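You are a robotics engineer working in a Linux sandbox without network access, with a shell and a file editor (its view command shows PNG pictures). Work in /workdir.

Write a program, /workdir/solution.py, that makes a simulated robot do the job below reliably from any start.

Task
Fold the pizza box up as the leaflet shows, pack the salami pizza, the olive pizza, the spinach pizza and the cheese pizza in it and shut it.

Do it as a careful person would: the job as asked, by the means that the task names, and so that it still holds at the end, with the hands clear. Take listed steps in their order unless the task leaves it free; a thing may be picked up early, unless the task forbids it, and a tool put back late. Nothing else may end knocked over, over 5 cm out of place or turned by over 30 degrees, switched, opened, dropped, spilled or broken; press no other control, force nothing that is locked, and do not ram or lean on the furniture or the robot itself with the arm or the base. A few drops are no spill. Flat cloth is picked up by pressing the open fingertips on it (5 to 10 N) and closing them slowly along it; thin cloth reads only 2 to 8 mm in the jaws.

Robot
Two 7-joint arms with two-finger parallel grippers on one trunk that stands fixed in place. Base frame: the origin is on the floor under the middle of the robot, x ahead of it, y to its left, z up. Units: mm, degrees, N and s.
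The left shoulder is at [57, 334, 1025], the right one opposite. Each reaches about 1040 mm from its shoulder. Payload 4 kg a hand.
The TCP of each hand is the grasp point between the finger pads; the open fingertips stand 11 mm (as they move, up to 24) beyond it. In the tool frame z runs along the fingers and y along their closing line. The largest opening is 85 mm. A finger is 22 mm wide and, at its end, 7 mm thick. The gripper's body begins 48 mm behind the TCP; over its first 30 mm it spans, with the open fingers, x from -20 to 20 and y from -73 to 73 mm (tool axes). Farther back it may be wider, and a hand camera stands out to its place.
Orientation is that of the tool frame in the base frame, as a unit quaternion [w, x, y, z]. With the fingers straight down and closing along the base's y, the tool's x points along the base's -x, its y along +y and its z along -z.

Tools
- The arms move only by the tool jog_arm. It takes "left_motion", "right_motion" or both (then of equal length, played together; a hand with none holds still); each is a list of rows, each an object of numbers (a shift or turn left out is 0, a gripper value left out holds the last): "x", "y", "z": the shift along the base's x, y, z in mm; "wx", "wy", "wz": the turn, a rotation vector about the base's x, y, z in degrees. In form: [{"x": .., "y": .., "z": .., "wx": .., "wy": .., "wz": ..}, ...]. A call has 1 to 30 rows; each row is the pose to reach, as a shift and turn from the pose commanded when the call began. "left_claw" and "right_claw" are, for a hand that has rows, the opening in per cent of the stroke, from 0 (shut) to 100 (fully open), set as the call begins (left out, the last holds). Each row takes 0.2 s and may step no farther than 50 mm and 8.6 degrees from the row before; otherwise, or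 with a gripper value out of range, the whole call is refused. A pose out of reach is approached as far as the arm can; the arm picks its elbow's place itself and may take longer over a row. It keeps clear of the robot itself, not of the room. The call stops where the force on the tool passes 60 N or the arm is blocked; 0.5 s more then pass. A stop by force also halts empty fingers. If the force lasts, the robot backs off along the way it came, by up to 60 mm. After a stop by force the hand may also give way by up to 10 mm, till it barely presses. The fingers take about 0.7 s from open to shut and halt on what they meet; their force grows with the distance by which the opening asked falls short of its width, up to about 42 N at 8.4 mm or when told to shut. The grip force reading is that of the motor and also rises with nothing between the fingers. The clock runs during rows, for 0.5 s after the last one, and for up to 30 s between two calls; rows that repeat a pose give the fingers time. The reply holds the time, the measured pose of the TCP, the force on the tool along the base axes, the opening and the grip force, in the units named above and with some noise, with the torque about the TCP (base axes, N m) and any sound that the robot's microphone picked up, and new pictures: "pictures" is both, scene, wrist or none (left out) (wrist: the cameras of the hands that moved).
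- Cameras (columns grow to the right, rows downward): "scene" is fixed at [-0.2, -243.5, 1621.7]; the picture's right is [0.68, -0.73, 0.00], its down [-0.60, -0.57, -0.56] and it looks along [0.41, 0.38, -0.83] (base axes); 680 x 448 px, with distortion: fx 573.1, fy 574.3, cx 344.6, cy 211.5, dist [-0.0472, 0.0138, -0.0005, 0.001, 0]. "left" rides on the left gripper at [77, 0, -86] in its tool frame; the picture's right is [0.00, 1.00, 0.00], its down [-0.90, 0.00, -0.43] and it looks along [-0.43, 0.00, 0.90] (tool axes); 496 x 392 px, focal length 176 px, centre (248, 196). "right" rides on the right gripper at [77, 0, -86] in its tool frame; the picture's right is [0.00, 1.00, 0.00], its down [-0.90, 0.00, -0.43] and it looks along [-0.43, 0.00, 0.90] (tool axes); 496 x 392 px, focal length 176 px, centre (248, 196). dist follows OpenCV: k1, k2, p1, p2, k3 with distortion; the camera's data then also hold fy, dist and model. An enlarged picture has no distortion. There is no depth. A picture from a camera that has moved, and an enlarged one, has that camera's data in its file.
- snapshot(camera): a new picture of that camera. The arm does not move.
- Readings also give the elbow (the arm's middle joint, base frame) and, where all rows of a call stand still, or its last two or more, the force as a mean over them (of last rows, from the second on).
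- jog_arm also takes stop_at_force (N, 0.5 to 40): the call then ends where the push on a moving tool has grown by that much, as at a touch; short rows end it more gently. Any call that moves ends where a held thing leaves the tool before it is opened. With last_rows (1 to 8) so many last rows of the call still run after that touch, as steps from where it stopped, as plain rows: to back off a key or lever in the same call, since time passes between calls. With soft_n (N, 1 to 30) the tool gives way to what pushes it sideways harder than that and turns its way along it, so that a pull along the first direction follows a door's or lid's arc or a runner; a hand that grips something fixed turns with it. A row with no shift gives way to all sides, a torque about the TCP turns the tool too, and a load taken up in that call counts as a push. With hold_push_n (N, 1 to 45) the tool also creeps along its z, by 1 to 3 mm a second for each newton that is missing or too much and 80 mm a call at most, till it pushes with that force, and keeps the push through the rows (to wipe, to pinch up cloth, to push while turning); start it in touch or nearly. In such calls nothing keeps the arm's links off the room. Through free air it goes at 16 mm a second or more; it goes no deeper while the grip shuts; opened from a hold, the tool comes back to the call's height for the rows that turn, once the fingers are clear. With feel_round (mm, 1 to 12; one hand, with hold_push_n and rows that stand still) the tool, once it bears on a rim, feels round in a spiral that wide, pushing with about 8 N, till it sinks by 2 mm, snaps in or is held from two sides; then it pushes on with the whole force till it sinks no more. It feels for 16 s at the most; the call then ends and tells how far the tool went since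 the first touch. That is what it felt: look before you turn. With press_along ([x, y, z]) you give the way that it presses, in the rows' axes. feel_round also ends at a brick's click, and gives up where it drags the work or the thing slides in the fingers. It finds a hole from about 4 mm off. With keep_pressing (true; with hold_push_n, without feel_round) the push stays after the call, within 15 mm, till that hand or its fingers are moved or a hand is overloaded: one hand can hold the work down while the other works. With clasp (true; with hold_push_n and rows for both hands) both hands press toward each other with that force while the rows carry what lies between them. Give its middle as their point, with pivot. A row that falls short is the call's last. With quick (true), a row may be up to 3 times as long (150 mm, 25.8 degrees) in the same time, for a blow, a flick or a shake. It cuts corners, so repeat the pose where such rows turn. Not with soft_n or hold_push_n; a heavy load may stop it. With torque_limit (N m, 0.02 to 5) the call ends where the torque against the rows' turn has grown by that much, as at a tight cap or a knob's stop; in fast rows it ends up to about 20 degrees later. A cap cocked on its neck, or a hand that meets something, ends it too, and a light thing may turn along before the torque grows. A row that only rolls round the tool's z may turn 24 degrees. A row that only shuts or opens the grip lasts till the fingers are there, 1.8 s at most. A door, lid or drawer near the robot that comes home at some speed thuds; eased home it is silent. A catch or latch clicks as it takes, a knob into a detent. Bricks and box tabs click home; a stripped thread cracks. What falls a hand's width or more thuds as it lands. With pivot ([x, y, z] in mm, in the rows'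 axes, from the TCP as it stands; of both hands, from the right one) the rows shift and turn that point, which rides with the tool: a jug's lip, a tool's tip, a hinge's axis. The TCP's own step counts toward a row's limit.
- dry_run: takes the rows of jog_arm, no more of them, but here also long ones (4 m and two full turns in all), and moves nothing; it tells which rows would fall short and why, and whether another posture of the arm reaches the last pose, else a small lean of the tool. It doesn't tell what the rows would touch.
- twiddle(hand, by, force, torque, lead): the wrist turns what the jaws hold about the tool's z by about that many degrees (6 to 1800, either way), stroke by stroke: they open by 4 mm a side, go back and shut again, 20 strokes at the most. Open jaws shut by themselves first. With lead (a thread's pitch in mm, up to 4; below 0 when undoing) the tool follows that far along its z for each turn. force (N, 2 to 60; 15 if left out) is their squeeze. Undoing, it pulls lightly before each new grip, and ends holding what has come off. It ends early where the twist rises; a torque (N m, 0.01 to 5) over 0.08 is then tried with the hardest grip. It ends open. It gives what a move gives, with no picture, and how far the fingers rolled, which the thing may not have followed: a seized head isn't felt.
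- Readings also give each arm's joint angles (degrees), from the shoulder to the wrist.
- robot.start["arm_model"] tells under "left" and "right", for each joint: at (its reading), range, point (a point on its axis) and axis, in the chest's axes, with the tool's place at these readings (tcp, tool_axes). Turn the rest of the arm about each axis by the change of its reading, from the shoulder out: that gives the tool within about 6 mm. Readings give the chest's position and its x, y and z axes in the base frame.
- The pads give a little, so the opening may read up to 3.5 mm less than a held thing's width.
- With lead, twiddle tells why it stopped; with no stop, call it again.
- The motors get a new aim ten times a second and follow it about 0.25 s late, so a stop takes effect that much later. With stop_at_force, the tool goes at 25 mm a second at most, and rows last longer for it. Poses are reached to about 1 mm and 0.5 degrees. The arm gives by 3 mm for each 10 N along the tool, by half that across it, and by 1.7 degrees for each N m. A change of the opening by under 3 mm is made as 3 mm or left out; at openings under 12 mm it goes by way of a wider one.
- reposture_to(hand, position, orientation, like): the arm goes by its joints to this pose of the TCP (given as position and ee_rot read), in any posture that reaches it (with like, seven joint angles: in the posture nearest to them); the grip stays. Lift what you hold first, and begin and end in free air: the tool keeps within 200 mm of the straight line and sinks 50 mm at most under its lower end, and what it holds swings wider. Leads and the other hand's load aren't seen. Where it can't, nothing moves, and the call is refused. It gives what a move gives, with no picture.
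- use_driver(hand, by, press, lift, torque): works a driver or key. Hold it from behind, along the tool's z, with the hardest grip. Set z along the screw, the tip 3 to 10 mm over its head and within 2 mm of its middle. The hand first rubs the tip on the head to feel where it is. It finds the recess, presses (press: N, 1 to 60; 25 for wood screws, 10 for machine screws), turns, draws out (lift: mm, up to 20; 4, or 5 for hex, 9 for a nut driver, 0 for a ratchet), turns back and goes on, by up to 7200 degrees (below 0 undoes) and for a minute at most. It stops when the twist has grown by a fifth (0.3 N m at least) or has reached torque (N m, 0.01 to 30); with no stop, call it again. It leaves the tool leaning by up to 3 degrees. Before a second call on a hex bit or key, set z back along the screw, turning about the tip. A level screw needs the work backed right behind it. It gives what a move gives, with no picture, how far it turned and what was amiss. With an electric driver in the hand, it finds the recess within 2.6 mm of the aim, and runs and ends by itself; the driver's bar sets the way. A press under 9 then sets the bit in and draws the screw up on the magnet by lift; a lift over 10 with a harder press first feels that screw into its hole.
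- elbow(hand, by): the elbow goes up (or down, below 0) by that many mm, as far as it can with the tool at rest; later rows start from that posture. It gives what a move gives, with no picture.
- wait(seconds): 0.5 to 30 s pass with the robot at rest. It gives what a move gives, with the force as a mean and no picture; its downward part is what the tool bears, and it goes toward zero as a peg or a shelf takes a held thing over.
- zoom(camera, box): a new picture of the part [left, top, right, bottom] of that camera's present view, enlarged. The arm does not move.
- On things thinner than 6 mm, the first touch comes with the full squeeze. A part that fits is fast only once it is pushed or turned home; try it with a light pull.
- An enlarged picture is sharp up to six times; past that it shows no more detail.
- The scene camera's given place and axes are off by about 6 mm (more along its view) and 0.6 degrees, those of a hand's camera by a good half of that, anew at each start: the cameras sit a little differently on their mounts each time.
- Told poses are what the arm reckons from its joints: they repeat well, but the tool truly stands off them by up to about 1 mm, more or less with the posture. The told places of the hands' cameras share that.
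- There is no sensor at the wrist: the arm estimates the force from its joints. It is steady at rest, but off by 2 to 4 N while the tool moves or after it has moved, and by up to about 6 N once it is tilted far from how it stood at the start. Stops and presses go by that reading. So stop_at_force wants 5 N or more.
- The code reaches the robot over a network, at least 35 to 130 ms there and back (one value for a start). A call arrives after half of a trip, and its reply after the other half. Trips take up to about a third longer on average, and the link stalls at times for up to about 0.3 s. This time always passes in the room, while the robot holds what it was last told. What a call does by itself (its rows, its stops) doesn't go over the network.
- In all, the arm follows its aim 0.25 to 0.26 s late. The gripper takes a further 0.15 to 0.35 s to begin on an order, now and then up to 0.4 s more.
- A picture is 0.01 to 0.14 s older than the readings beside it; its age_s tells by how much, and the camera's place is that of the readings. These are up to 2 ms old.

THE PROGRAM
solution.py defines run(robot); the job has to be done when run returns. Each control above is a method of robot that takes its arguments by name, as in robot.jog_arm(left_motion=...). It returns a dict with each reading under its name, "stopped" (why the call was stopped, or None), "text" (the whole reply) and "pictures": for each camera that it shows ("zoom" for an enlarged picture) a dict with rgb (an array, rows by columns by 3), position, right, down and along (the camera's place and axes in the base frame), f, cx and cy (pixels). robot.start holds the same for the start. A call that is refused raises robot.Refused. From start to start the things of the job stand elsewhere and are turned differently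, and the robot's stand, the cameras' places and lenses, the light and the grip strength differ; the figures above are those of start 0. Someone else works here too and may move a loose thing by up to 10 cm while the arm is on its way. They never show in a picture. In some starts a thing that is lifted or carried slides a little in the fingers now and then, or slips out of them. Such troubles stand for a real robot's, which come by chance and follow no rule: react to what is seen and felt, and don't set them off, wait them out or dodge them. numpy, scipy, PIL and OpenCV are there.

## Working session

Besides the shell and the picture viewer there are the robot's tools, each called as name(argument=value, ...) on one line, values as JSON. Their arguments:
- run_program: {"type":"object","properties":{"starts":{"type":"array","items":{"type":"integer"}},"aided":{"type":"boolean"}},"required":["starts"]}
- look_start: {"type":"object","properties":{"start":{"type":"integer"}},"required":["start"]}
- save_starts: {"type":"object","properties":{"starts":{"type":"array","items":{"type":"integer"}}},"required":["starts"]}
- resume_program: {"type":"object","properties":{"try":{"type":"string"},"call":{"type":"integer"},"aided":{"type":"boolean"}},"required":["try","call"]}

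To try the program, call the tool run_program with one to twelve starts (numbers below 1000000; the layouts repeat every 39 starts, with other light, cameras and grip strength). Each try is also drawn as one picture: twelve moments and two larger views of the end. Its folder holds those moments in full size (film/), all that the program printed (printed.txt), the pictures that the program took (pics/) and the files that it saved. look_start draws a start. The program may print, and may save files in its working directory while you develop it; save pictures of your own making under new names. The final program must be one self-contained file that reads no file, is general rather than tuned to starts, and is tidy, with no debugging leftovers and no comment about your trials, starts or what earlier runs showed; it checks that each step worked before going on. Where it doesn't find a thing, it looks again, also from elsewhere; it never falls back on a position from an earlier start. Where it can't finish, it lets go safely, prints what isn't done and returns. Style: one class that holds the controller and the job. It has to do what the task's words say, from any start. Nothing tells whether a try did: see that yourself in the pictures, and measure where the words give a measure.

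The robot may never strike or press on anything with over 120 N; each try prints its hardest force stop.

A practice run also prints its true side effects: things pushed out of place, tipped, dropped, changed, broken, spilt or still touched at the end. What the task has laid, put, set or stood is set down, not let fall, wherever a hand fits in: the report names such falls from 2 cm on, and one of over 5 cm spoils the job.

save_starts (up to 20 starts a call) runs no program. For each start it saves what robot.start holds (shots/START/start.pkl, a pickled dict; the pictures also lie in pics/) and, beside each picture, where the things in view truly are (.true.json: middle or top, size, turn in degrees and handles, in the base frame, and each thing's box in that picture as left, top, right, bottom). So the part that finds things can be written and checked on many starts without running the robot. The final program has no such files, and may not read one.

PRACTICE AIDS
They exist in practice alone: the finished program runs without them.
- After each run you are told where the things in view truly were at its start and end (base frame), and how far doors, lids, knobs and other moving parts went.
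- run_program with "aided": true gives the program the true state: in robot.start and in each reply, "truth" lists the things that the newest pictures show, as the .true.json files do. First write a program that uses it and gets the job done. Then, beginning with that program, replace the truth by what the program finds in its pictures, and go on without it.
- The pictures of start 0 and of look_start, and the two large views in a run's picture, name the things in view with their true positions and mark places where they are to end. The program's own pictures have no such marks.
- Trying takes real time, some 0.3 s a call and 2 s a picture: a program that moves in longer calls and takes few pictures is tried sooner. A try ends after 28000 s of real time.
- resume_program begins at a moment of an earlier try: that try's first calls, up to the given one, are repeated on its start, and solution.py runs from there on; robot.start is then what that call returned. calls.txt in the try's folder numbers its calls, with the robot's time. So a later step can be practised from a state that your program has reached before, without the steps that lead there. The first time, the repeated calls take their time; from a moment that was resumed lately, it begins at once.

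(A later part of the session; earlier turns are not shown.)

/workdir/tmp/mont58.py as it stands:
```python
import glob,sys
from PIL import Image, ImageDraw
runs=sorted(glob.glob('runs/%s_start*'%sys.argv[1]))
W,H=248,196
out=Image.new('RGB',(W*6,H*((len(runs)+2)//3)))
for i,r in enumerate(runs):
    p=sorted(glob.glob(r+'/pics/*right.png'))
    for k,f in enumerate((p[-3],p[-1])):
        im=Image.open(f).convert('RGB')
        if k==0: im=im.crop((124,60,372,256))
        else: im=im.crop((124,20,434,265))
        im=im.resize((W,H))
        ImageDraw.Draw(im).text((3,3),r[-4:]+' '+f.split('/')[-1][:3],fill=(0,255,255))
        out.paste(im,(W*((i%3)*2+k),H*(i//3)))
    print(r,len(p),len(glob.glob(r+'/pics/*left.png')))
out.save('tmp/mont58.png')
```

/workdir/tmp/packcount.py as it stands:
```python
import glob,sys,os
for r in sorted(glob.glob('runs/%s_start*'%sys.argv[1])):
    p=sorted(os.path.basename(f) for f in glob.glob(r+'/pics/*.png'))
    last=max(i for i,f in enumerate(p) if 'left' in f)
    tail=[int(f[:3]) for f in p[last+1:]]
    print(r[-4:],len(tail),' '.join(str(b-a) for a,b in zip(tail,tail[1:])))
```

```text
truly, at the start (base frame, mm): pizza box middle [419.0, 89.0, 741.0], turned 0.0 degrees; salami pizza middle [380.0, -239.0, 760.0], turned -89.0 degrees; pizza box inside top [419.0, 90.0, 743.0], turned 0.0 degrees; olive pizza middle [375.0, -155.0, 760.0], turned -87.0 degrees; spinach pizza middle [494.0, -232.0, 760.0], turned -85.0 degrees; cheese pizza middle [488.0, -148.0, 760.0], turned -83.0 degrees; serving board middle [434.0, -194.0, 745.0], turned -86.0 degrees; pizza box right side middle [534.0, 89.0, 741.0], turned to 0.0 degrees (shut 90.0, open 0.0); pizza box front wall middle [419.0, -32.0, 741.0], turned to -0.0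 degrees (shut 90.0, open 0.0); pizza box right front ear middle [535.0, -33.0, 741.0], turned to -0.0 degrees (shut 90.0, open 0.0); pizza box wall top middle [420.0, -60.0, 741.0], turned to -0.0 degrees (shut 90.0, open 0.0); pizza box back wall middle [418.0, 209.0, 741.0], turned to -0.0 degrees (shut 90.0, open 0.0); pizza box left side middle [303.0, 88.0, 741.0], turned to 0.0 degrees (shut 90.0, open 0.0); pizza box right back ear middle [534.0, 209.0, 741.0], turned to 0.0 degrees (shut 90.0, open 0.0); pizza box inner wall middle [420.0, -86.0, 741.0], turned to 0.0 degrees (shut 90.0, open 0.0); pizza box left front ear middle [304.0, -34.0, 741.0], turned to -0.0 degrees (shut 90.0, open 0.0)
truly, at the end (base frame, mm): pizza box middle [425.0, 90.0, 741.0], turned 2.0 degrees; pizza box inside top [425.0, 92.0, 743.0], turned 2.0 degrees; cheese pizza middle [464.0, 56.0, 753.0], turned -178.0 degrees; pizza box wall top middle [428.0, -3.0, 790.0], turned to 89.0 degrees (shut 90.0, open 0.0); pizza box front wall middle [429.0, -6.0, 766.0], turned to 89.4 degrees (shut 90.0, open 0.0); pizza box inner wall middle [428.0, 1.0, 766.0], turned to 90.2 degrees (shut 90.0, open 0.0); pizza box lid flap middle [428.0, 5.0, 763.0], turned to 85.8 degrees (shut 90.0, open 0.0); pizza box left side middle [333.0, 87.0, 766.0], turned to 89.7 degrees (shut 90.0, open 0.0); pizza box left lid wing middle [338.0, 91.0, 767.0], turned to 91.6 degrees (shut 90.0, open 0.0); pizza box lid middle [425.0, 97.0, 786.0], turned to 94.0 degrees (shut 90.0, open 0.0); serving board middle [434.0, -194.0, 745.0], turned -86.0 degrees; pizza box right lid wing middle [510.0, 98.0, 767.0], turned to 95.2 degrees (shut 90.0, open 0.0); pizza box back wall middle [421.0,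 188.0, 766.0], turned to 88.1 degrees (shut 90.0, open 0.0); pizza box left back ear middle [357.0, 179.0, 766.0], turned to 94.1 degrees (shut 90.0, open 0.0); pizza box right side middle [516.0, 94.0, 766.0], turned to 89.6 degrees (shut 90.0, open 0.0); pizza box right back ear middle [486.0, 186.0, 766.0], turned to 91.0 degrees (shut 90.0, open 0.0)
truly, parts that move: pizza box right side turns from 90 (shut) to 0 (open) degrees: 0 at the start, 0 to 141.1 on the way, 89.6 at the end; pizza box front wall turns from 90 (shut) to 0 (open) degrees: -0 at the start, -0 to 91.6 on the way, 89.4 at the end; pizza box right front ear turns from 90 (shut) to 0 (open) degrees: -0 at the start, -13.8 to 172 on the way, 89.6 at the end; pizza box wall top turns from 90 (shut) to 0 (open) degrees: -0 at the start, -0.1 to 90.7 on the way, 89 at the end; pizza box back wall turns from 90 (shut) to 0 (open) degrees: -0 at the start, -2 to 90.7 on the way, 88.1 at the end; pizza box left side turns from 90 (shut) to 0 (open) degrees: 0 at the start, 0 to 144.1 on the way, 89.7 at the end; pizza box right back ear turns from 90 (shut) to 0 (open) degrees: 0 at the start, -13.7 to 172 on the way, 91 at the end; pizza box inner wall turns from 90 (shut) to 0 (open) degrees: 0 at the start, 0 to 128.2 on the way, 90.2 at the end
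Done: the box is folded, packed and shut.

start 2028: the program ran to its end; ended at 770 s after 500 calls; force stops 0; side effects: none; picture: runs/067_start2028/film.png
truly, at the start (base frame, mm): pizza box middle [487.0, 268.0, 741.0], turned 2.0 degrees; salami pizza middle [407.0, -132.0, 760.0], turned -92.0 degrees; pizza box inside top [487.0, 269.0, 743.0], turned 2.0 degrees; olive pizza middle [405.0, -48.0, 760.0], turned -90.0 degrees; spinach pizza middle [521.0, -129.0, 760.0], turned -88.0 degrees; cheese pizza middle [519.0, -45.0, 760.0], turned -86.0 degrees; pizza box front wall middle [491.0, 147.0, 741.0], turned to -0.0 degrees (shut 90.0, open 0.0); pizza box wall top middle [492.0, 120.0, 741.0], turned to -0.0 degrees (shut 90.0, open 0.0); pizza box right side middle [602.0, 272.0, 741.0], turned to 0.0 degrees (shut 90.0, open 0.0); pizza box inner wall middle [493.0, 93.0, 741.0], turned to 0.0 degrees (shut 90.0, open 0.0); pizza box right front ear middle [607.0, 150.0, 741.0], turned to -0.0 degrees (shut 90.0, open 0.0); serving board middle [463.0, -89.0, 745.0], turned -89.0 degrees; pizza box left side middle [371.0, 263.0, 741.0], turned to 0.0 degrees (shut 90.0, open 0.0); pizza box left front ear middle [376.0, 141.0, 741.0], turned to -0.0 degrees (shut 90.0, open 0.0); pizza box back wall middle [482.0, 388.0, 741.0], turned to -0.0 degrees (shut 90.0, open 0.0); pizza box right back ear middle [597.0, 392.0, 741.0], turned to 0.0 degrees (shut 90.0, open 0.0)
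truly, at the end (base frame, mm): pizza box middle [436.0, 120.0, 741.0], turned -2.0 degrees; pizza box inside top [436.0, 122.0, 743.0], turned -2.0 degrees; spinach pizza middle [396.0, 85.0, 753.0], turned 178.0 degrees; cheese pizza middle [468.0, 84.0, 753.0], turned 178.0 degrees; pizza box wall top middle [433.0, 26.0, 790.0], turned to 88.7 degrees (shut 90.0, open 0.0); pizza box front wall middle [433.0, 23.0, 766.0], turned to 89.4 degrees (shut 90.0, open 0.0); pizza box inner wall middle [433.0, 30.0, 766.0], turned to 90.5 degrees (shut 90.0, open 0.0); pizza box lid flap middle [433.0, 35.0, 763.0], turned to 85.3 degrees (shut 90.0, open 0.0); pizza box left side middle [344.0, 122.0, 766.0], turned to 89.5 degrees (shut 90.0, open 0.0); pizza box left lid wing middle [350.0, 127.0, 767.0], turned to 93.9 degrees (shut 90.0, open 0.0); serving board middle [463.0, -89.0, 745.0], turned -89.0 degrees; pizza box lid middle [436.0, 127.0, 786.0], turned to 94.5 degrees (shut 90.0, open 0.0); pizza box back wall middle [438.0, 217.0, 766.0], turned to 87.6 degrees (shut 90.0, open 0.0); pizza box right lid wing middle [521.0, 122.0, 767.0], turned to 95.6 degrees (shut 90.0, open 0.0); pizza box right side middle [527.0, 117.0, 766.0], turned to 89.5 degrees (shut 90.0, open 0.0); pizza box left back ear middle [374.0, 215.0, 766.0], turned to 89.7 degrees (shut 90.0, open 0.0)
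truly, parts that move: pizza box front wall turns from 90 (shut) to 0 (open) degrees: -0 at the start, -0 to 90.5 on the way, 89.4 at the end; pizza box wall top turns from 90 (shut) to 0 (open) degrees: -0 at the start, -0.1 to 90.3 on the way, 88.7 at the end; pizza box right side turns from 90 (shut) to 0 (open) degrees: 0 at the start, 0 to 140.4 on the way, 89.5 at the end; pizza box inner wall turns from 90 (shut) to 0 (open) degrees: 0 at the start, 0 to 124.8 on the way, 90.5 at the end; pizza box right front ear turns from 90 (shut) to 0 (open) degrees: -0 at the start, -12.3 to 170.7 on the way, 89.6 at the end; pizza box left side turns from 90 (shut) to 0 (open) degrees: 0 at the start, 0 to 143.7 on the way, 89.5 at the end; pizza box left front ear turns from 90 (shut) to 0 (open) degrees: -0 at the start, -21.3 to 172 on the way, 89.6 at the end; pizza box back wall turns from 90 (shut) to 0 (open) degrees: -0 at the start, -1.2 to 90.6 on the way, 87.6 at the end
Done: the box is folded, packed and shut.

start 2029: the program ran to its end; ended at 857 s after 543 calls; force stops 0; side effects: none; picture: runs/067_start2029/film.png
truly, at the start (base frame, mm): pizza box middle [408.0, 169.0, 741.0], turned -10.0 degrees; salami pizza middle [388.0, -183.0, 760.0], turned -102.0 degrees; pizza box inside top [408.0, 170.0, 743.0], turned -10.0 degrees; olive pizza middle [402.0, -100.0, 760.0], turned -100.0 degrees; spinach pizza middle [500.0, -202.0, 760.0], turned -98.0 degrees; cheese pizza middle [514.0, -119.0, 760.0], turned -96.0 degrees; serving board middle [451.0, -151.0, 745.0], turned -99.0 degrees; pizza box right side middle [522.0, 149.0, 741.0], turned to 0.0 degrees (shut 90.0, open 0.0); green shaker lid middle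 [720.0, -100.0, 820.0], turned -90.0 degrees; pizza box right back ear middle [542.0, 268.0, 741.0], turned to 0.0 degrees (shut 90.0, open 0.0); pizza box right front ear middle [501.0, 29.0, 741.0], turned to -0.0 degrees (shut 90.0, open 0.0); pizza box back wall middle [429.0, 288.0, 741.0], turned to -0.0 degrees (shut 90.0, open 0.0); pizza box front wall middle [388.0, 50.0, 741.0], turned to -0.0 degrees (shut 90.0, open 0.0); oregano shaker middle [720.0, -100.0, 776.0], turned -90.0 degrees; pizza box wall top middle [383.0, 23.0, 741.0], turned to -0.0 degrees (shut 90.0, open 0.0); pizza box inner wall middle [379.0, -4.0, 741.0], turned to 0.0 degrees (shut 90.0, open 0.0)
truly, at the end (base frame, mm): pizza box middle [435.0, 96.0, 741.0], turned 2.0 degrees; pizza box inside top [435.0, 98.0, 743.0], turned 2.0 degrees; cheese pizza middle [470.0, 62.0, 753.0], turned -178.0 degrees; pizza box wall top middle [438.0, 3.0, 790.0], turned to 88.9 degrees (shut 90.0, open 0.0); pizza box front wall middle [438.0, -1.0, 766.0], turned to 89.4 degrees (shut 90.0, open 0.0); pizza box inner wall middle [438.0, 7.0, 766.0], turned to 90.2 degrees (shut 90.0, open 0.0); pizza box lid flap middle [438.0, 11.0, 763.0], turned to 85.4 degrees (shut 90.0, open 0.0); pizza box left side middle [343.0, 93.0, 766.0], turned to 89.6 degrees (shut 90.0, open 0.0); pizza box left lid wing middle [349.0, 98.0, 767.0], turned to 95.3 degrees (shut 90.0, open 0.0); serving board middle [451.0, -151.0, 745.0], turned -99.0 degrees; pizza box lid middle [434.0, 103.0, 786.0], turned to 94.4 degrees (shut 90.0, open 0.0); pizza box back wall middle [431.0, 194.0, 766.0], turned to 87.7 degrees (shut 90.0, open 0.0); pizza box right lid wing middle [520.0, 104.0, 767.0], turned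 to 95.4 degrees (shut 90.0, open 0.0); pizza box left back ear middle [367.0, 187.0, 766.0], turned to 90.9 degrees (shut 90.0, open 0.0); pizza box right side middle [526.0, 100.0, 766.0], turned to 89.6 degrees (shut 90.0, open 0.0); pizza box right back ear middle [496.0, 191.0, 766.0], turned to 91.3 degrees (shut 90.0, open 0.0)
truly, parts that move: pizza box right side turns from 90 (shut) to 0 (open) degrees: 0 at the start, 0 to 153.9 on the way, 89.6 at the end; pizza box right back ear turns from 90 (shut) to 0 (open) degrees: 0 at the start, -56 to 172 on the way, 91.3 at the end; pizza box right front ear turns from 90 (shut) to 0 (open) degrees: -0 at the start, -56 to 172 on the way, 89.6 at the end; pizza box back wall turns from 90 (shut) to 0 (open) degrees: -0 at the start, -0.9 to 90.6 on the way, 87.7 at the end; pizza box front wall turns from 90 (shut) to 0 (open) degrees: -0 at the start, -0 to 90.5 on the way, 89.4 at the end; pizza box wall top turns from 90 (shut) to 0 (open) degrees: -0 at the start, -0 to 90.5 on the way, 88.9 at the end; pizza box inner wall turns from 90 (shut) to 0 (open) degrees: 0 at the start, 0 to 122.3 on the way, 90.2 at the end; pizza box left back ear turns from 90 (shut) to 0 (open) degrees: 0 at the start, -22.1 to 171.8 on the way, 90.9 at the end
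Done: the box is folded, packed and shut.

start 2030: the program ran to its end; ended at 790 s after 484 calls; force stops 0; side effects: none; picture: runs/067_start2030/film.png
truly, at the start (base frame, mm): pizza box middle [365.0, 163.0, 741.0], turned -7.0 degrees; salami pizza middle [328.0, -239.0, 760.0], turned -93.0 degrees; pizza box inside top [365.0, 165.0, 743.0], turned -7.0 degrees; olive pizza middle [328.0, -155.0, 760.0], turned -91.0 degrees; spinach pizza middle [442.0, -240.0, 760.0], turned -89.0 degrees; cheese pizza middle [442.0, -156.0, 760.0], turned -87.0 degrees; leaflet middle [681.0, 230.0, 873.0], turned -90.0 degrees; green shaker lid middle [620.0, -150.0, 820.0], turned -90.0 degrees; pizza box right side middle [480.0, 149.0, 741.0], turned to 0.0 degrees (shut 90.0, open 0.0); pizza box right front ear middle [464.0, 27.0, 741.0], turned to -0.0 degrees (shut 90.0, open 0.0); oregano shaker middle [620.0, -150.0, 776.0], turned -90.0 degrees; pizza box right back ear middle [494.0, 268.0, 741.0], turned to 0.0 degrees (shut 90.0, open 0.0); serving board middle [385.0, -198.0, 745.0], turned -90.0 degrees; pizza box front wall middle [350.0, 43.0, 741.0], turned to -0.0 degrees (shut 90.0, open 0.0); pizza box wall top middle [346.0, 16.0, 741.0], turned to -0.0 degrees (shut 90.0, open 0.0); pizza box back wall middle [380.0, 283.0, 741.0], turned to -0.0 degrees (shut 90.0, open 0.0)
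truly, at the end (base frame, mm): pizza box middle [353.0, 87.0, 741.0], turned -2.0 degrees; pizza box inside top [353.0, 89.0, 743.0], turned -2.0 degrees; spinach pizza middle [318.0, 53.0, 753.0], turned 178.0 degrees; cheese pizza middle [390.0, 51.0, 753.0], turned 178.0 degrees; pizza box wall top middle [350.0, -7.0, 790.0], turned to 88.9 degrees (shut 90.0, open 0.0); pizza box front wall middle [350.0, -10.0, 766.0], turned to 89.4 degrees (shut 90.0, open 0.0); pizza box inner wall middle [351.0, -3.0, 766.0], turned to 90.3 degrees (shut 90.0, open 0.0); pizza box lid flap middle [351.0, 2.0, 763.0], turned to 85.7 degrees (shut 90.0, open 0.0); pizza box left side middle [261.0, 89.0, 766.0], turned to 89.7 degrees (shut 90.0, open 0.0); pizza box left lid wing middle [267.0, 93.0, 767.0], turned to 93.6 degrees (shut 90.0, open 0.0); pizza box lid middle [353.0, 94.0, 786.0], turned to 94.1 degrees (shut 90.0, open 0.0); serving board middle [385.0, -198.0, 745.0], turned -90.0 degrees; pizza box back wall middle [356.0, 184.0, 766.0], turned to 88.0 degrees (shut 90.0, open 0.0); pizza box right lid wing middle [438.0, 89.0, 767.0], turned to 95.3 degrees (shut 90.0, open 0.0); pizza box left back ear middle [291.0, 180.0, 766.0], turned to 93.5 degrees (shut 90.0, open 0.0); pizza box right side middle [445.0, 84.0, 766.0], turned to 89.6 degrees (shut 90.0, open 0.0)
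truly, parts that move: pizza box right side turns from 90 (shut) to 0 (open) degrees: 0 at the start, 0 to 142.3 on the way, 89.6 at the end; pizza box right front ear turns from 90 (shut) to 0 (open) degrees: -0 at the start, -17.4 to 172 on the way, 89.6 at the end; pizza box right back ear turns from 90 (shut) to 0 (open) degrees: 0 at the start, -17.4 to 172 on the way, 93 at the end; pizza box front wall turns from 90 (shut) to 0 (open) degrees: -0 at the start, -0.1 to 90.5 on the way, 89.4 at the end; pizza box wall top turns from 90 (shut) to 0 (open) degrees: -0 at the start, -0 to 90.5 on the way, 88.9 at the end; pizza box back wall turns from 90 (shut) to 0 (open) degrees: -0 at the start, -1.2 to 90.7 on the way, 88 at the end; pizza box left back ear turns from 90 (shut) to 0 (open) degrees: 0 at the start, -22.6 to 172 on the way, 93.5 at the end; pizza box lid turns from 90 (shut) to 0 (open) degrees: 0 at the start, -1.4 to 94.1 on the way, 94.1 at the end
Done: the box is folded, packed and shut.

start 2031: the program ran to its end; ended at 773 s after 511 calls; force stops 0; side effects: none; picture: runs/067_start2031/film.png
truly, at the start (base frame, mm): pizza box middle [417.0, 216.0, 741.0], turned 18.0 degrees; salami pizza middle [436.0, -169.0, 760.0], turned -99.0 degrees; pizza box inside top [416.0, 217.0, 743.0], turned 18.0 degrees; olive pizza middle [444.0, -85.0, 760.0], turned -97.0 degrees; spinach pizza middle [549.0, -180.0, 760.0], turned -95.0 degrees; cheese pizza middle [558.0, -96.0, 760.0], turned -93.0 degrees; leaflet middle [719.0, 262.0, 873.0], turned -92.0 degrees; pizza box right side middle [527.0, 251.0, 741.0], turned to 0.0 degrees (shut 90.0, open 0.0); pizza box right back ear middle [490.0, 365.0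, 741.0], turned to 0.0 degrees (shut 90.0, open 0.0); pizza box back wall middle [380.0, 331.0, 741.0], turned to -0.0 degrees (shut 90.0, open 0.0); pizza box right front ear middle [564.0, 134.0, 741.0], turned to -0.0 degrees (shut 90.0, open 0.0); pizza box right lid wing middle [445.0, 476.0, 741.0], turned to 0.0 degrees (shut 90.0, open 0.0); pizza box front wall middle [453.0, 101.0, 741.0], turned to -0.0 degrees (shut 90.0, open 0.0); serving board middle [497.0, -133.0, 745.0], turned -96.0 degrees; pizza box lid middle [345.0, 441.0, 741.0], turned to 0.0 degrees (shut 90.0, open 0.0); pizza box wall top middle [462.0, 75.0, 741.0], turned to -0.0 degrees (shut 90.0, open 0.0)
truly, at the end (base frame, mm): pizza box middle [381.0, 91.0, 741.0], turned 2.0 degrees; salami pizza middle [345.0, 132.0, 753.0], turned -178.0 degrees; pizza box inside top [381.0, 92.0, 743.0], turned 2.0 degrees; olive pizza middle [414.0, 134.0, 753.0], turned -179.0 degrees; spinach pizza middle [347.0, 54.0, 753.0], turned -179.0 degrees; cheese pizza middle [416.0, 56.0, 753.0], turned -178.0 degrees; pizza box wall top middle [384.0, -3.0, 790.0], turned to 88.7 degrees (shut 90.0, open 0.0); pizza box front wall middle [384.0, -6.0, 766.0], turned to 89.4 degrees (shut 90.0, open 0.0); pizza box inner wall middle [384.0, 1.0, 766.0], turned to 90.5 degrees (shut 90.0, open 0.0); pizza box lid flap middle [384.0, 5.0, 763.0], turned to 85.7 degrees (shut 90.0, open 0.0); pizza box left side middle [290.0, 88.0, 766.0], turned to 89.5 degrees (shut 90.0, open 0.0); pizza box left lid wing middle [296.0, 92.0, 767.0], turned to 96.0 degrees (shut 90.0, open 0.0); pizza box lid middle [381.0, 97.0, 786.0], turned to 94.1 degrees (shut 90.0, open 0.0); serving board middle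 [497.0, -133.0, 745.0], turned -96.0 degrees; pizza box right lid wing middle [466.0, 97.0, 767.0], turned to 95.5 degrees (shut 90.0, open 0.0); pizza box back wall middle [378.0, 188.0, 766.0], turned to 87.9 degrees (shut 90.0, open 0.0)
truly, parts that move: pizza box right side turns from 90 (shut) to 0 (open) degrees: 0 at the start, 0 to 142 on the way, 89.5 at the end; pizza box right back ear turns from 90 (shut) to 0 (open) degrees: 0 at the start, -16.7 to 172 on the way, 90.6 at the end; pizza box back wall turns from 90 (shut) to 0 (open) degrees: -0 at the start, -1.1 to 90.6 on the way, 87.9 at the end; pizza box right front ear turns from 90 (shut) to 0 (open) degrees: -0 at the start, -16.7 to 172 on the way, 89.6 at the end; pizza box right lid wing turns from 90 (shut) to 0 (open) degrees: 0 at the start, 0 to 163 on the way, 95.5 at the end; pizza box front wall turns from 90 (shut) to 0 (open) degrees: -0 at the start, -0 to 90.5 on the way, 89.4 at the end; pizza box lid turns from 90 (shut) to 0 (open) degrees: 0 at the start, -1.1 to 94.1 on the way, 94.1 at the end; pizza box wall top turns from 90 (shut) to 0 (open) degrees: -0 at the start, -0 to 90.3 on the way, 88.7 at the end
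Done: the box is folded, packed and shut.

start 2032: the program ran to its end; ended at 828 s after 513 calls; force stops 0; side effects: none; picture: runs/067_start2032/film.png
truly, at the start (base frame, mm): pizza box middle [443.0, 247.0, 741.0], turned 16.0 degrees; salami pizza middle [367.0, -116.0, 760.0], turned -102.0 degrees; pizza box inside top [443.0, 249.0, 743.0], turned 16.0 degrees; olive pizza middle [380.0, -34.0, 760.0], turned -100.0 degrees; spinach pizza middle [479.0, -135.0, 760.0], turned -98.0 degrees; cheese pizza middle [493.0, -52.0, 760.0], turned -96.0 degrees; pizza box right back ear middle [521.0, 395.0, 741.0], turned to 0.0 degrees (shut 90.0, open 0.0); pizza box right side middle [554.0, 279.0, 741.0], turned to 0.0 degrees (shut 90.0, open 0.0); pizza box back wall middle [410.0, 363.0, 741.0], turned to -0.0 degrees (shut 90.0, open 0.0); serving board middle [430.0, -84.0, 745.0], turned -99.0 degrees; green shaker lid middle [720.0, -50.0, 820.0], turned -90.0 degrees; pizza box right lid wing middle [478.0, 506.0, 741.0], turned to 0.0 degrees (shut 90.0, open 0.0); leaflet middle [762.0, 266.0, 873.0], turned -92.0 degrees; pizza box lid middle [377.0, 474.0, 741.0], turned to 0.0 degrees (shut 90.0, open 0.0); oregano shaker middle [720.0, -50.0, 776.0], turned -90.0 degrees; pizza box right front ear middle [589.0, 162.0, 741.0], turned to -0.0 degrees (shut 90.0, open 0.0)
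truly, at the end (base frame, mm): pizza box middle [433.0, 137.0, 741.0], turned 1.0 degrees; pizza box inside top [433.0, 139.0, 743.0], turned 1.0 degrees; cheese pizza middle [465.0, 102.0, 753.0], turned -180.0 degrees; pizza box wall top middle [433.0, 43.0, 790.0], turned to 88.6 degrees (shut 90.0, open 0.0); pizza box front wall middle [433.0, 40.0, 766.0], turned to 89.4 degrees (shut 90.0, open 0.0); pizza box inner wall middle [433.0, 47.0, 766.0], turned to 90.6 degrees (shut 90.0, open 0.0); pizza box lid flap middle [433.0, 52.0, 763.0], turned to 85.4 degrees (shut 90.0, open 0.0); serving board middle [430.0, -84.0, 745.0], turned -99.0 degrees; pizza box left side middle [341.0, 136.0, 766.0], turned to 89.6 degrees (shut 90.0, open 0.0); pizza box left lid wing middle [347.0, 140.0, 767.0], turned to 95.8 degrees (shut 90.0, open 0.0); pizza box lid middle [432.0, 144.0, 786.0], turned to 94.3 degrees (shut 90.0, open 0.0); pizza box right lid wing middle [518.0, 142.0, 767.0], turned to 95.3 degrees (shut 90.0, open 0.0); pizza box back wall middle [432.0, 234.0, 766.0], turned to 87.7 degrees (shut 90.0, open 0.0); pizza box left back ear middle [367.0, 229.0, 766.0], turned to 91.1 degrees (shut 90.0, open 0.0); pizza box right side middle [524.0, 138.0, 766.0], turned to 89.7 degrees (shut 90.0, open 0.0); pizza box right back ear middle [496.0, 230.0, 766.0], turned to 91.7 degrees (shut 90.0, open 0.0)
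truly, parts that move: pizza box right back ear turns from 90 (shut) to 0 (open) degrees: 0 at the start, -14.1 to 172 on the way, 91.7 at the end; pizza box right side turns from 90 (shut) to 0 (open) degrees: 0 at the start, 0 to 141.3 on the way, 89.7 at the end; pizza box back wall turns from 90 (shut) to 0 (open) degrees: -0 at the start, -1.1 to 90.6 on the way, 87.7 at the end; pizza box right lid wing turns from 90 (shut) to 0 (open) degrees: 0 at the start, 0 to 163.8 on the way, 95.3 at the end; pizza box lid turns from 90 (shut) to 0 (open) degrees: 0 at the start, -1.2 to 94.4 on the way, 94.3 at the end; pizza box right front ear turns from 90 (shut) to 0 (open) degrees: -0 at the start, -14.1 to 171.8 on the way, 89.6 at the end; pizza box left side turns from 90 (shut) to 0 (open) degrees: 0 at the start, 0 to 145.5 on the way, 89.6 at the end; pizza box left back ear turns from 90 (shut) to 0 (open) degrees: 0 at the start, -26.3 to 172 on the way, 91.1 at the end
Done: the box is folded, packed and shut.

start 2033: the program ran to its end; ended at 807 s after 522 calls; force stops 0; side effects: none; picture: runs/067_start2033/film.png
truly, at the start (base frame, mm): pizza box middle [383.0, 157.0, 741.0], turned 8.0 degrees; salami pizza middle [434.0, -181.0, 760.0], turned -94.0 degrees; pizza box inside top [383.0, 158.0, 743.0], turned 8.0 degrees; olive pizza middle [435.0, -97.0, 760.0], turned -92.0 degrees; spinach pizza middle [548.0, -183.0, 760.0], turned -90.0 degrees; cheese pizza middle [549.0, -99.0, 760.0], turned -88.0 degrees; serving board middle [491.0, -140.0, 745.0], turned -91.0 degrees; green shaker lid middle [670.0, -100.0, 820.0], turned -90.0 degrees; pizza box right side middle [498.0, 172.0, 741.0], turned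 to 0.0 degrees (shut 90.0, open 0.0); oregano shaker middle [670.0, -100.0, 776.0], turned -90.0 degrees; pizza box back wall middle [367.0, 276.0, 741.0], turned to -0.0 degrees (shut 90.0, open 0.0); pizza box right back ear middle [482.0, 291.0, 741.0], turned to 0.0 degrees (shut 90.0, open 0.0); pizza box front wall middle [400.0, 37.0, 741.0], turned to -0.0 degrees (shut 90.0, open 0.0); pizza box right front ear middle [514.0, 51.0, 741.0], turned to -0.0 degrees (shut 90.0, open 0.0); pizza box left side middle [269.0, 141.0, 741.0], turned to 0.0 degrees (shut 90.0, open 0.0); pizza box wall top middle [403.0, 10.0, 741.0], turned to -0.0 degrees (shut 90.0, open 0.0)
truly, at the end (base frame, mm): pizza box middle [383.0, 91.0, 741.0], turned 3.0 degrees; pizza box inside top [382.0, 92.0, 743.0], turned 3.0 degrees; olive pizza middle [414.0, 134.0, 753.0], turned -177.0 degrees; spinach pizza middle [346.0, 53.0, 753.0], turned -177.0 degrees; cheese pizza middle [418.0, 58.0, 753.0], turned -177.0 degrees; pizza box wall top middle [387.0, -3.0, 790.0], turned to 88.8 degrees (shut 90.0, open 0.0); pizza box front wall middle [388.0, -6.0, 766.0], turned to 89.4 degrees (shut 90.0, open 0.0); pizza box inner wall middle [387.0, 1.0, 766.0], turned to 90.4 degrees (shut 90.0, open 0.0); pizza box lid flap middle [387.0, 6.0, 763.0], turned to 85.4 degrees (shut 90.0, open 0.0); pizza box left side middle [291.0, 86.0, 766.0], turned to 89.6 degrees (shut 90.0, open 0.0); pizza box left lid wing middle [297.0, 91.0, 767.0], turned to 94.8 degrees (shut 90.0, open 0.0); pizza box lid middle [382.0, 98.0, 786.0], turned to 94.4 degrees (shut 90.0, open 0.0); serving board middle [491.0, -140.0, 745.0], turned -91.0 degrees; pizza box back wall middle [378.0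, 188.0, 766.0], turned to 87.7 degrees (shut 90.0, open 0.0); pizza box right lid wing middle [467.0, 100.0, 767.0], turned to 95.3 degrees (shut 90.0, open 0.0); pizza box left back ear middle [313.0, 180.0, 766.0], turned to 91.2 degrees (shut 90.0, open 0.0)
truly, parts that move: pizza box right side turns from 90 (shut) to 0 (open) degrees: 0 at the start, 0 to 142.5 on the way, 89.2 at the end; pizza box back wall turns from 90 (shut) to 0 (open) degrees: -0 at the start, -1.3 to 90.6 on the way, 87.7 at the end; pizza box right back ear turns from 90 (shut) to 0 (open) degrees: 0 at the start, -18 to 172 on the way, 91.7 at the end; pizza box front wall turns from 90 (shut) to 0 (open) degrees: -0 at the start, -0 to 90.5 on the way, 89.4 at the end; pizza box right front ear turns from 90 (shut) to 0 (open) degrees: -0 at the start, -18 to 172 on the way, 89.6 at the end; pizza box left side turns from 90 (shut) to 0 (open) degrees: 0 at the start, 0 to 143.4 on the way, 89.6 at the end; pizza box wall top turns from 90 (shut) to 0 (open) degrees: -0 at the start, -0 to 90.3 on the way, 88.8 at the end; pizza box left back ear turns from 90 (shut) to 0 (open) degrees: 0 at the start, -20.6 to 172 on the way, 91.2 at the end
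Done: the box is folded, packed and shut.

start 2034: the program ran to its end; ended at 793 s after 498 calls; force stops 0; side effects: none; picture: runs/067_start2034/film.png
truly, at the start (base frame, mm): pizza box middle [379.0, 279.0, 741.0], turned 17.0 degrees; salami pizza middle [352.0, -92.0, 760.0], turned -91.0 degrees; pizza box inside top [379.0, 281.0, 743.0], turned 17.0 degrees; olive pizza middle [349.0, -8.0, 760.0], turned -89.0 degrees; spinach pizza middle [466.0, -88.0, 760.0], turned -87.0 degrees; cheese pizza middle [463.0, -4.0, 760.0], turned -85.0 degrees; green shaker lid middle [670.0, 0.0, 820.0], turned -90.0 degrees; serving board middle [408.0, -48.0, 745.0], turned -88.0 degrees; oregano shaker middle [670.0, 0.0, 776.0], turned -90.0 degrees; pizza box right back ear middle [455.0, 428.0, 741.0], turned to 0.0 degrees (shut 90.0, open 0.0); pizza box right side middle [490.0, 313.0, 741.0], turned to 0.0 degrees (shut 90.0, open 0.0); leaflet middle [717.0, 377.0, 873.0], turned -92.0 degrees; pizza box back wall middle [344.0, 395.0, 741.0], turned to -0.0 degrees (shut 90.0, open 0.0); pizza box right lid wing middle [411.0, 539.0, 741.0], turned to 0.0 degrees (shut 90.0, open 0.0); pizza box right front ear middle [525.0, 196.0, 741.0], turned to -0.0 degrees (shut 90.0, open 0.0); pizza box lid middle [311.0, 505.0, 741.0], turned to -0.0 degrees (shut 90.0, open 0.0)
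truly, at the end (base frame, mm): pizza box middle [390.0, 169.0, 741.0], turned 1.0 degrees; pizza box inside top [390.0, 171.0, 743.0], turned 1.0 degrees; olive pizza middle [425.0, 213.0, 753.0], turned -179.0 degrees; spinach pizza middle [352.0, 132.0, 753.0], turned -179.0 degrees; cheese pizza middle [428.0, 134.0, 753.0], turned -179.0 degrees; pizza box wall top middle [392.0, 76.0, 790.0], turned to 88.1 degrees (shut 90.0, open 0.0); pizza box front wall middle [392.0, 72.0, 766.0], turned to 89.4 degrees (shut 90.0, open 0.0); pizza box inner wall middle [392.0, 80.0, 766.0], turned to 91.1 degrees (shut 90.0, open 0.0); pizza box lid flap middle [392.0, 84.0, 763.0], turned to 85.2 degrees (shut 90.0, open 0.0); serving board middle [408.0, -48.0, 745.0], turned -88.0 degrees; pizza box left side middle [299.0, 168.0, 766.0], turned to 89.6 degrees (shut 90.0, open 0.0); pizza box left lid wing middle [305.0, 172.0, 767.0], turned to 95.8 degrees (shut 90.0, open 0.0); pizza box lid middle [390.0, 176.0, 786.0], turned to 94.5 degrees (shut 90.0, open 0.0); pizza box right lid wing middle [475.0, 175.0, 767.0], turned to 95.4 degrees (shut 90.0, open 0.0); pizza box back wall middle [389.0, 267.0, 766.0], turned to 87.6 degrees (shut 90.0, open 0.0); pizza box right side middle [482.0, 171.0, 766.0], turned to 89.6 degrees (shut 90.0, open 0.0)
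truly, parts that move: pizza box right back ear turns from 90 (shut) to 0 (open) degrees: 0 at the start, -16.2 to 172 on the way, 91.5 at the end; pizza box right side turns from 90 (shut) to 0 (open) degrees: 0 at the start, 0 to 141.9 on the way, 89.6 at the end; pizza box back wall turns from 90 (shut) to 0 (open) degrees: -0 at the start, -0.2 to 90.6 on the way, 87.6 at the end; pizza box right lid wing turns from 90 (shut) to 0 (open) degrees: 0 at the start, 0 to 162.7 on the way, 95.4 at the end; pizza box right front ear turns from 90 (shut) to 0 (open) degrees: -0 at the start, -16.3 to 172 on the way, 89.6 at the end; pizza box lid turns from 90 (shut) to 0 (open) degrees: -0 at the start, -1.1 to 94.5 on the way, 94.5 at the end; pizza box inner wall turns from 90 (shut) to 0 (open) degrees: 0 at the start, 0 to 122.4 on the way, 91.1 at the end; pizza box left side turns from 90 (shut) to 0 (open) degrees: 0 at the start, 0 to 144.8 on the way, 89.6 at the end
Done: the box is folded, packed and shut.

start 2054: the program ran to its end; ended at 824 s after 510 calls; force stops 0; side effects: none; picture: runs/067_start2054/film.png
truly, at the start (base frame, mm): pizza box middle [373.0, 162.0, 741.0], turned 2.0 degrees; salami pizza middle [424.0, -106.0, 760.0], turned 92.0 degrees; pizza box inside top [373.0, 164.0, 743.0], turned 2.0 degrees; olive pizza middle [432.0, -190.0, 760.0], turned 94.0 degrees; spinach pizza middle [311.0, -116.0, 760.0], turned 96.0 degrees; cheese pizza middle [318.0, -200.0, 760.0], turned 98.0 degrees; leaflet middle [696.0, 183.0, 873.0], turned -92.0 degrees; pizza box right back ear middle [484.0, 287.0, 741.0], turned to 0.0 degrees (shut 90.0, open 0.0); pizza box right side middle [488.0, 167.0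, 741.0], turned to 0.0 degrees (shut 90.0, open 0.0); pizza box back wall middle [368.0, 283.0, 741.0], turned to -0.0 degrees (shut 90.0, open 0.0); pizza box right lid wing middle [470.0, 406.0, 741.0], turned to 0.0 degrees (shut 90.0, open 0.0); pizza box right front ear middle [493.0, 44.0, 741.0], turned to -0.0 degrees (shut 90.0, open 0.0); pizza box lid middle [364.0, 398.0, 741.0], turned to 0.0 degrees (shut 90.0, open 0.0); pizza box front wall middle [378.0, 41.0, 741.0], turned to -0.0 degrees (shut 90.0, open 0.0); serving board middle [371.0, -153.0, 745.0], turned 95.0 degrees; green shaker lid middle [670.0, -100.0, 820.0], turned -90.0 degrees
truly, at the end (base frame, mm): pizza box middle [386.0, 92.0, 741.0], turned 0.0 degrees; pizza box inside top [386.0, 93.0, 743.0], turned 0.0 degrees; spinach pizza middle [348.0, 56.0, 753.0], turned 1.0 degrees; pizza box wall top middle [387.0, -2.0, 790.0], turned to 89.6 degrees (shut 90.0, open 0.0); pizza box front wall middle [387.0, -5.0, 766.0], turned to 89.4 degrees (shut 90.0, open 0.0); pizza box inner wall middle [387.0, 2.0, 766.0], turned to 89.6 degrees (shut 90.0, open 0.0); pizza box lid flap middle [387.0, 7.0, 763.0], turned to 85.5 degrees (shut 90.0, open 0.0); serving board middle [371.0, -153.0, 745.0], turned 95.0 degrees; pizza box left side middle [295.0, 91.0, 766.0], turned to 89.6 degrees (shut 90.0, open 0.0); pizza box left lid wing middle [302.0, 95.0, 767.0], turned to 96.4 degrees (shut 90.0, open 0.0); pizza box lid middle [386.0, 99.0, 786.0], turned to 94.3 degrees (shut 90.0, open 0.0); pizza box right lid wing middle [472.0, 97.0, 767.0], turned to 95.3 degrees (shut 90.0, open 0.0); pizza box back wall middle [386.0, 189.0, 766.0], turned to 87.8 degrees (shut 90.0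, open 0.0); pizza box left back ear middle [321.0, 183.0, 766.0], turned to 92.1 degrees (shut 90.0, open 0.0); pizza box right side middle [478.0, 93.0, 766.0], turned to 89.6 degrees (shut 90.0, open 0.0); pizza box right back ear middle [450.0, 185.0, 766.0], turned to 90.6 degrees (shut 90.0, open 0.0)
truly, parts that move: pizza box right back ear turns from 90 (shut) to 0 (open) degrees: 0 at the start, -14.6 to 172 on the way, 90.6 at the end; pizza box right side turns from 90 (shut) to 0 (open) degrees: 0 at the start, 0 to 141.5 on the way, 89.6 at the end; pizza box back wall turns from 90 (shut) to 0 (open) degrees: -0 at the start, -1.3 to 90.7 on the way, 87.8 at the end; pizza box right lid wing turns from 90 (shut) to 0 (open) degrees: 0 at the start, 0 to 172 on the way, 95.3 at the end; pizza box right front ear turns from 90 (shut) to 0 (open) degrees: -0 at the start, -14.6 to 171.6 on the way, 89.6 at the end; pizza box lid turns from 90 (shut) to 0 (open) degrees: 0 at the start, -1.1 to 94.3 on the way, 94.3 at the end; pizza box front wall turns from 90 (shut) to 0 (open) degrees: -0 at the start, -0 to 90.5 on the way, 89.4 at the end; pizza box left back ear turns from 90 (shut) to 0 (open) degrees: 0 at the start, -27 to 172 on the way, 92.1 at the end
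Done: the box is folded, packed and shut.
```

```bash
cd /workdir; python3 tmp/mont58.py 067 >/dev/null; python3 tmp/packcount.py 067; md5sum solution.py runs/067_start2054/solution.py
```

```text
2024 38 3 4 3 5 4 3 3 7 5 3 3 3 5 4 4 3 6 4 3 3 3 6 3 2 3 6 4 3 3 3 6 3 2 3 6 3 18
2025 38 3 4 3 5 4 3 3 7 4 3 3 3 5 5 3 3 6 4 3 3 3 6 3 2 3 6 4 3 3 4 5 3 2 3 6 3 18
2026 38 3 3 4 6 4 3 3 6 5 3 3 3 5 4 3 3 7 4 3 3 3 5 4 2 3 6 4 3 3 3 6 3 2 3 6 3 18
2027 38 3 4 3 5 4 3 3 7 4 3 3 3 5 5 3 3 6 4 3 3 3 6 3 2 3 6 4 3 4 3 5 3 2 3 6 3 18
2028 38 3 4 3 5 4 3 3 8 4 3 3 3 5 4 4 3 6 4 3 3 3 6 3 2 3 6 4 3 4 3 5 3 2 3 7 3 18
2029 41 3 3 3 6 4 3 3 7 4 3 4 4 3 3 3 5 4 4 3 6 4 3 3 3 5 4 2 3 6 4 3 3 3 6 3 2 3 6 3 18
2030 38 3 4 3 5 4 3 3 8 4 3 3 3 5 5 3 3 6 4 3 3 4 5 3 2 3 6 4 3 4 3 5 3 2 3 6 3 18
2031 38 3 3 3 6 4 3 3 7 4 4 3 3 5 4 3 3 7 4 3 3 3 5 4 2 3 6 4 3 3 3 6 3 2 3 6 3 18
2032 38 3 3 4 5 4 3 3 6 4 4 3 3 5 4 3 3 8 4 3 3 3 5 3 3 3 6 4 3 3 3 5 4 2 3 6 3 18
2033 41 3 3 4 5 4 3 3 6 5 3 3 4 3 3 4 5 4 3 3 6 4 4 3 3 5 3 2 3 7 4 3 3 3 5 3 2 3 7 3 18
2034 38 3 4 3 5 4 3 3 6 5 3 3 3 5 5 3 3 6 4 3 3 3 6 3 2 3 6 4 3 3 4 5 3 2 3 6 3 18
2054 38 3 3 3 5 5 3 3 6 4 3 3 3 6 4 3 3 6 4 3 4 3 5 3 2 3 6 4 3 4 3 6 3 2 3 6 3 18
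6919d03d43455bc54a0fd8ba18e64456  solution.py
6919d03d43455bc54a0fd8ba18e64456  runs/067_start2054/solution.py
```

View /workdir/tmp/mont58.png

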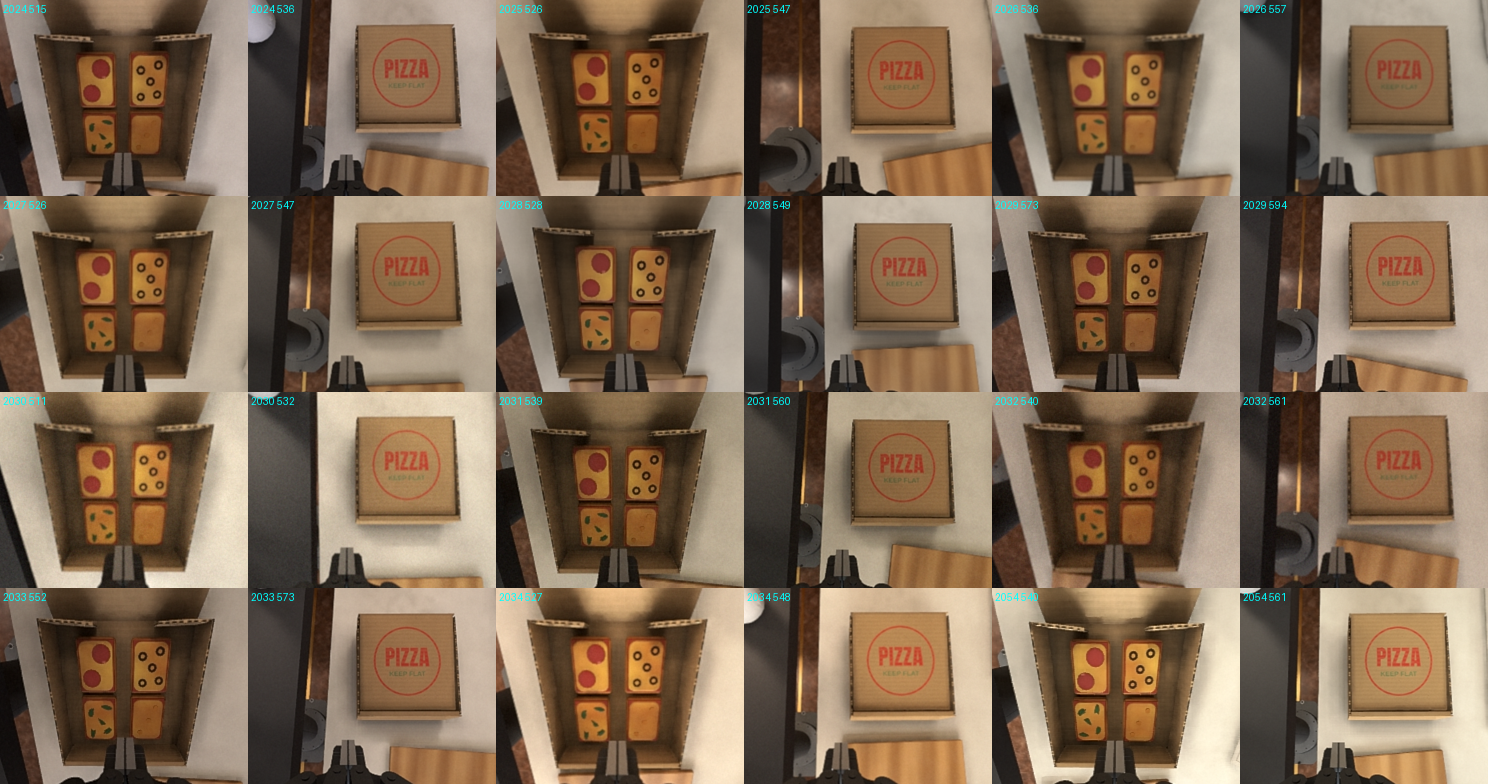

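```bash
cd /workdir && md5sum solution.py && wc -l solution.py && python3 -m py_compile solution.py && grep -n "truth\|open(\|imwrite\|\.save(" solution.py; for s in 2029 2033 2030; do echo "== $s"; cat runs/067_start$s/printed.txt | tail -20; ls runs/067_start$s/pics | grep png | tr '\n' ' '; echo; wc -l runs/067_start$s/calls.txt; done
```

```text
6919d03d43455bc54a0fd8ba18e64456  solution.py
1386 solution.py
== 2029
Done: the box is folded, packed and shut.
000_left.png 000_right.png 000_scene.png 009_left.png 010_right.png 014_left.png 015_right.png 019_left.png 020_right.png 031_left.png 035_left.png 041_right.png 045_right.png 056_right.png 060_right.png 070_right.png 074_right.png 081_right.png 084_right.png 091_left.png 094_left.png 105_left.png 108_left.png 118_left.png 121_left.png 125_left.png 135_left.png 138_left.png 141_left.png 151_left.png 154_left.png 157_left.png 161_left.png 170_left.png 173_left.png 182_left.png 188_left.png 194_right.png 203_right.png 206_right.png 215_right.png 221_left.png 227_right.png 236_right.png 257_right.png 261_left.png 269_left.png 273_right.png 278_left.png 281_left.png 291_left.png 294_left.png 303_left.png 306_left.png 315_left.png 318_left.png 321_left.png 325_left.png 334_left.png 337_left.png 344_left.png 347_left.png 353_left.png 358_right.png 361_right.png 371_right.png 374_right.png 382_right.png 385_right.png 392_right.png 397_left.png 400_left.png 408_left.png 411_left.png 419_left.png 422_left.png 429_right.png 432_right.png 435_right.png 438_right.png 444_right.png 448_right.png 451_right.png 454_right.png 461_right.png 465_right.png 468_right.png 472_right.png 476_right.png 479_right.png 482_right.png 485_right.png 490_right.png 494_right.png 498_right.png 501_right.png 507_right.png 511_right.png 514_right.png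 517_right.png 520_right.png 525_right.png 529_right.png 531_right.png 534_right.png 540_right.png 544_right.png 547_right.png 550_right.png 553_right.png 559_right.png 562_right.png 564_right.png 567_right.png 573_right.png 576_right.png 594_right.png 
543 runs/067_start2029/calls.txt
== 2033
Done: the box is folded, packed and shut.
000_left.png 000_right.png 000_scene.png 009_left.png 010_right.png 014_left.png 015_right.png 019_left.png 020_right.png 031_left.png 035_left.png 041_right.png 045_right.png 056_right.png 060_right.png 070_right.png 074_right.png 081_right.png 084_right.png 091_left.png 094_left.png 105_left.png 108_left.png 118_left.png 121_left.png 125_left.png 134_left.png 141_left.png 146_right.png 156_right.png 159_right.png 168_right.png 171_right.png 180_right.png 186_left.png 191_right.png 201_right.png 222_right.png 226_left.png 235_left.png 238_left.png 248_left.png 251_right.png 256_left.png 259_left.png 269_left.png 272_left.png 282_left.png 285_left.png 294_left.png 297_left.png 300_left.png 303_left.png 313_left.png 316_left.png 322_left.png 325_left.png 332_left.png 337_right.png 340_right.png 350_right.png 353_right.png 361_right.png 364_right.png 371_right.png 376_left.png 379_left.png 387_left.png 390_left.png 398_left.png 401_left.png 408_right.png 411_right.png 414_right.png 418_right.png 423_right.png 427_right.png 430_right.png 433_right.png 439_right.png 444_right.png 447_right.png 450_right.png 454_right.png 457_right.png 460_right.png 464_right.png 469_right.png 473_right.png 476_right.png 479_right.png 485_right.png 489_right.png 493_right.png 496_right.png 499_right.png 504_right.png 507_right.png 509_right.png 512_right.png 519_right.png 523_right.png 526_right.png 529_right.png 532_right.png 537_right.png 540_right.png 542_right.png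 545_right.png 552_right.png 555_right.png 573_right.png 
522 runs/067_start2033/calls.txt
== 2030
Done: the box is folded, packed and shut.
000_left.png 000_right.png 000_scene.png 010_left.png 011_right.png 015_left.png 016_right.png 020_left.png 021_right.png 032_left.png 036_left.png 042_right.png 046_right.png 057_right.png 060_right.png 071_right.png 075_right.png 082_right.png 088_left.png 091_left.png 102_left.png 105_left.png 115_left.png 118_left.png 121_left.png 131_left.png 137_left.png 143_right.png 152_right.png 155_right.png 164_right.png 168_right.png 177_right.png 182_left.png 188_right.png 198_right.png 217_right.png 220_left.png 229_left.png 232_right.png 238_left.png 241_left.png 251_left.png 254_left.png 263_left.png 266_left.png 269_left.png 272_left.png 282_left.png 285_left.png 291_left.png 294_left.png 301_left.png 306_right.png 309_right.png 319_right.png 322_right.png 330_right.png 333_right.png 340_right.png 345_left.png 348_left.png 356_left.png 359_left.png 367_left.png 370_left.png 377_right.png 380_right.png 384_right.png 387_right.png 392_right.png 396_right.png 399_right.png 402_right.png 410_right.png 414_right.png 417_right.png 420_right.png 423_right.png 428_right.png 433_right.png 436_right.png 439_right.png 445_right.png 449_right.png 452_right.png 455_right.png 459_right.png 464_right.png 467_right.png 469_right.png 472_right.png 478_right.png 482_right.png 485_right.png 489_right.png 492_right.png 497_right.png 500_right.png 502_right.png 505_right.png 511_right.png 514_right.png 532_right.png 
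484 runs/067_start2030/calls.txt
```

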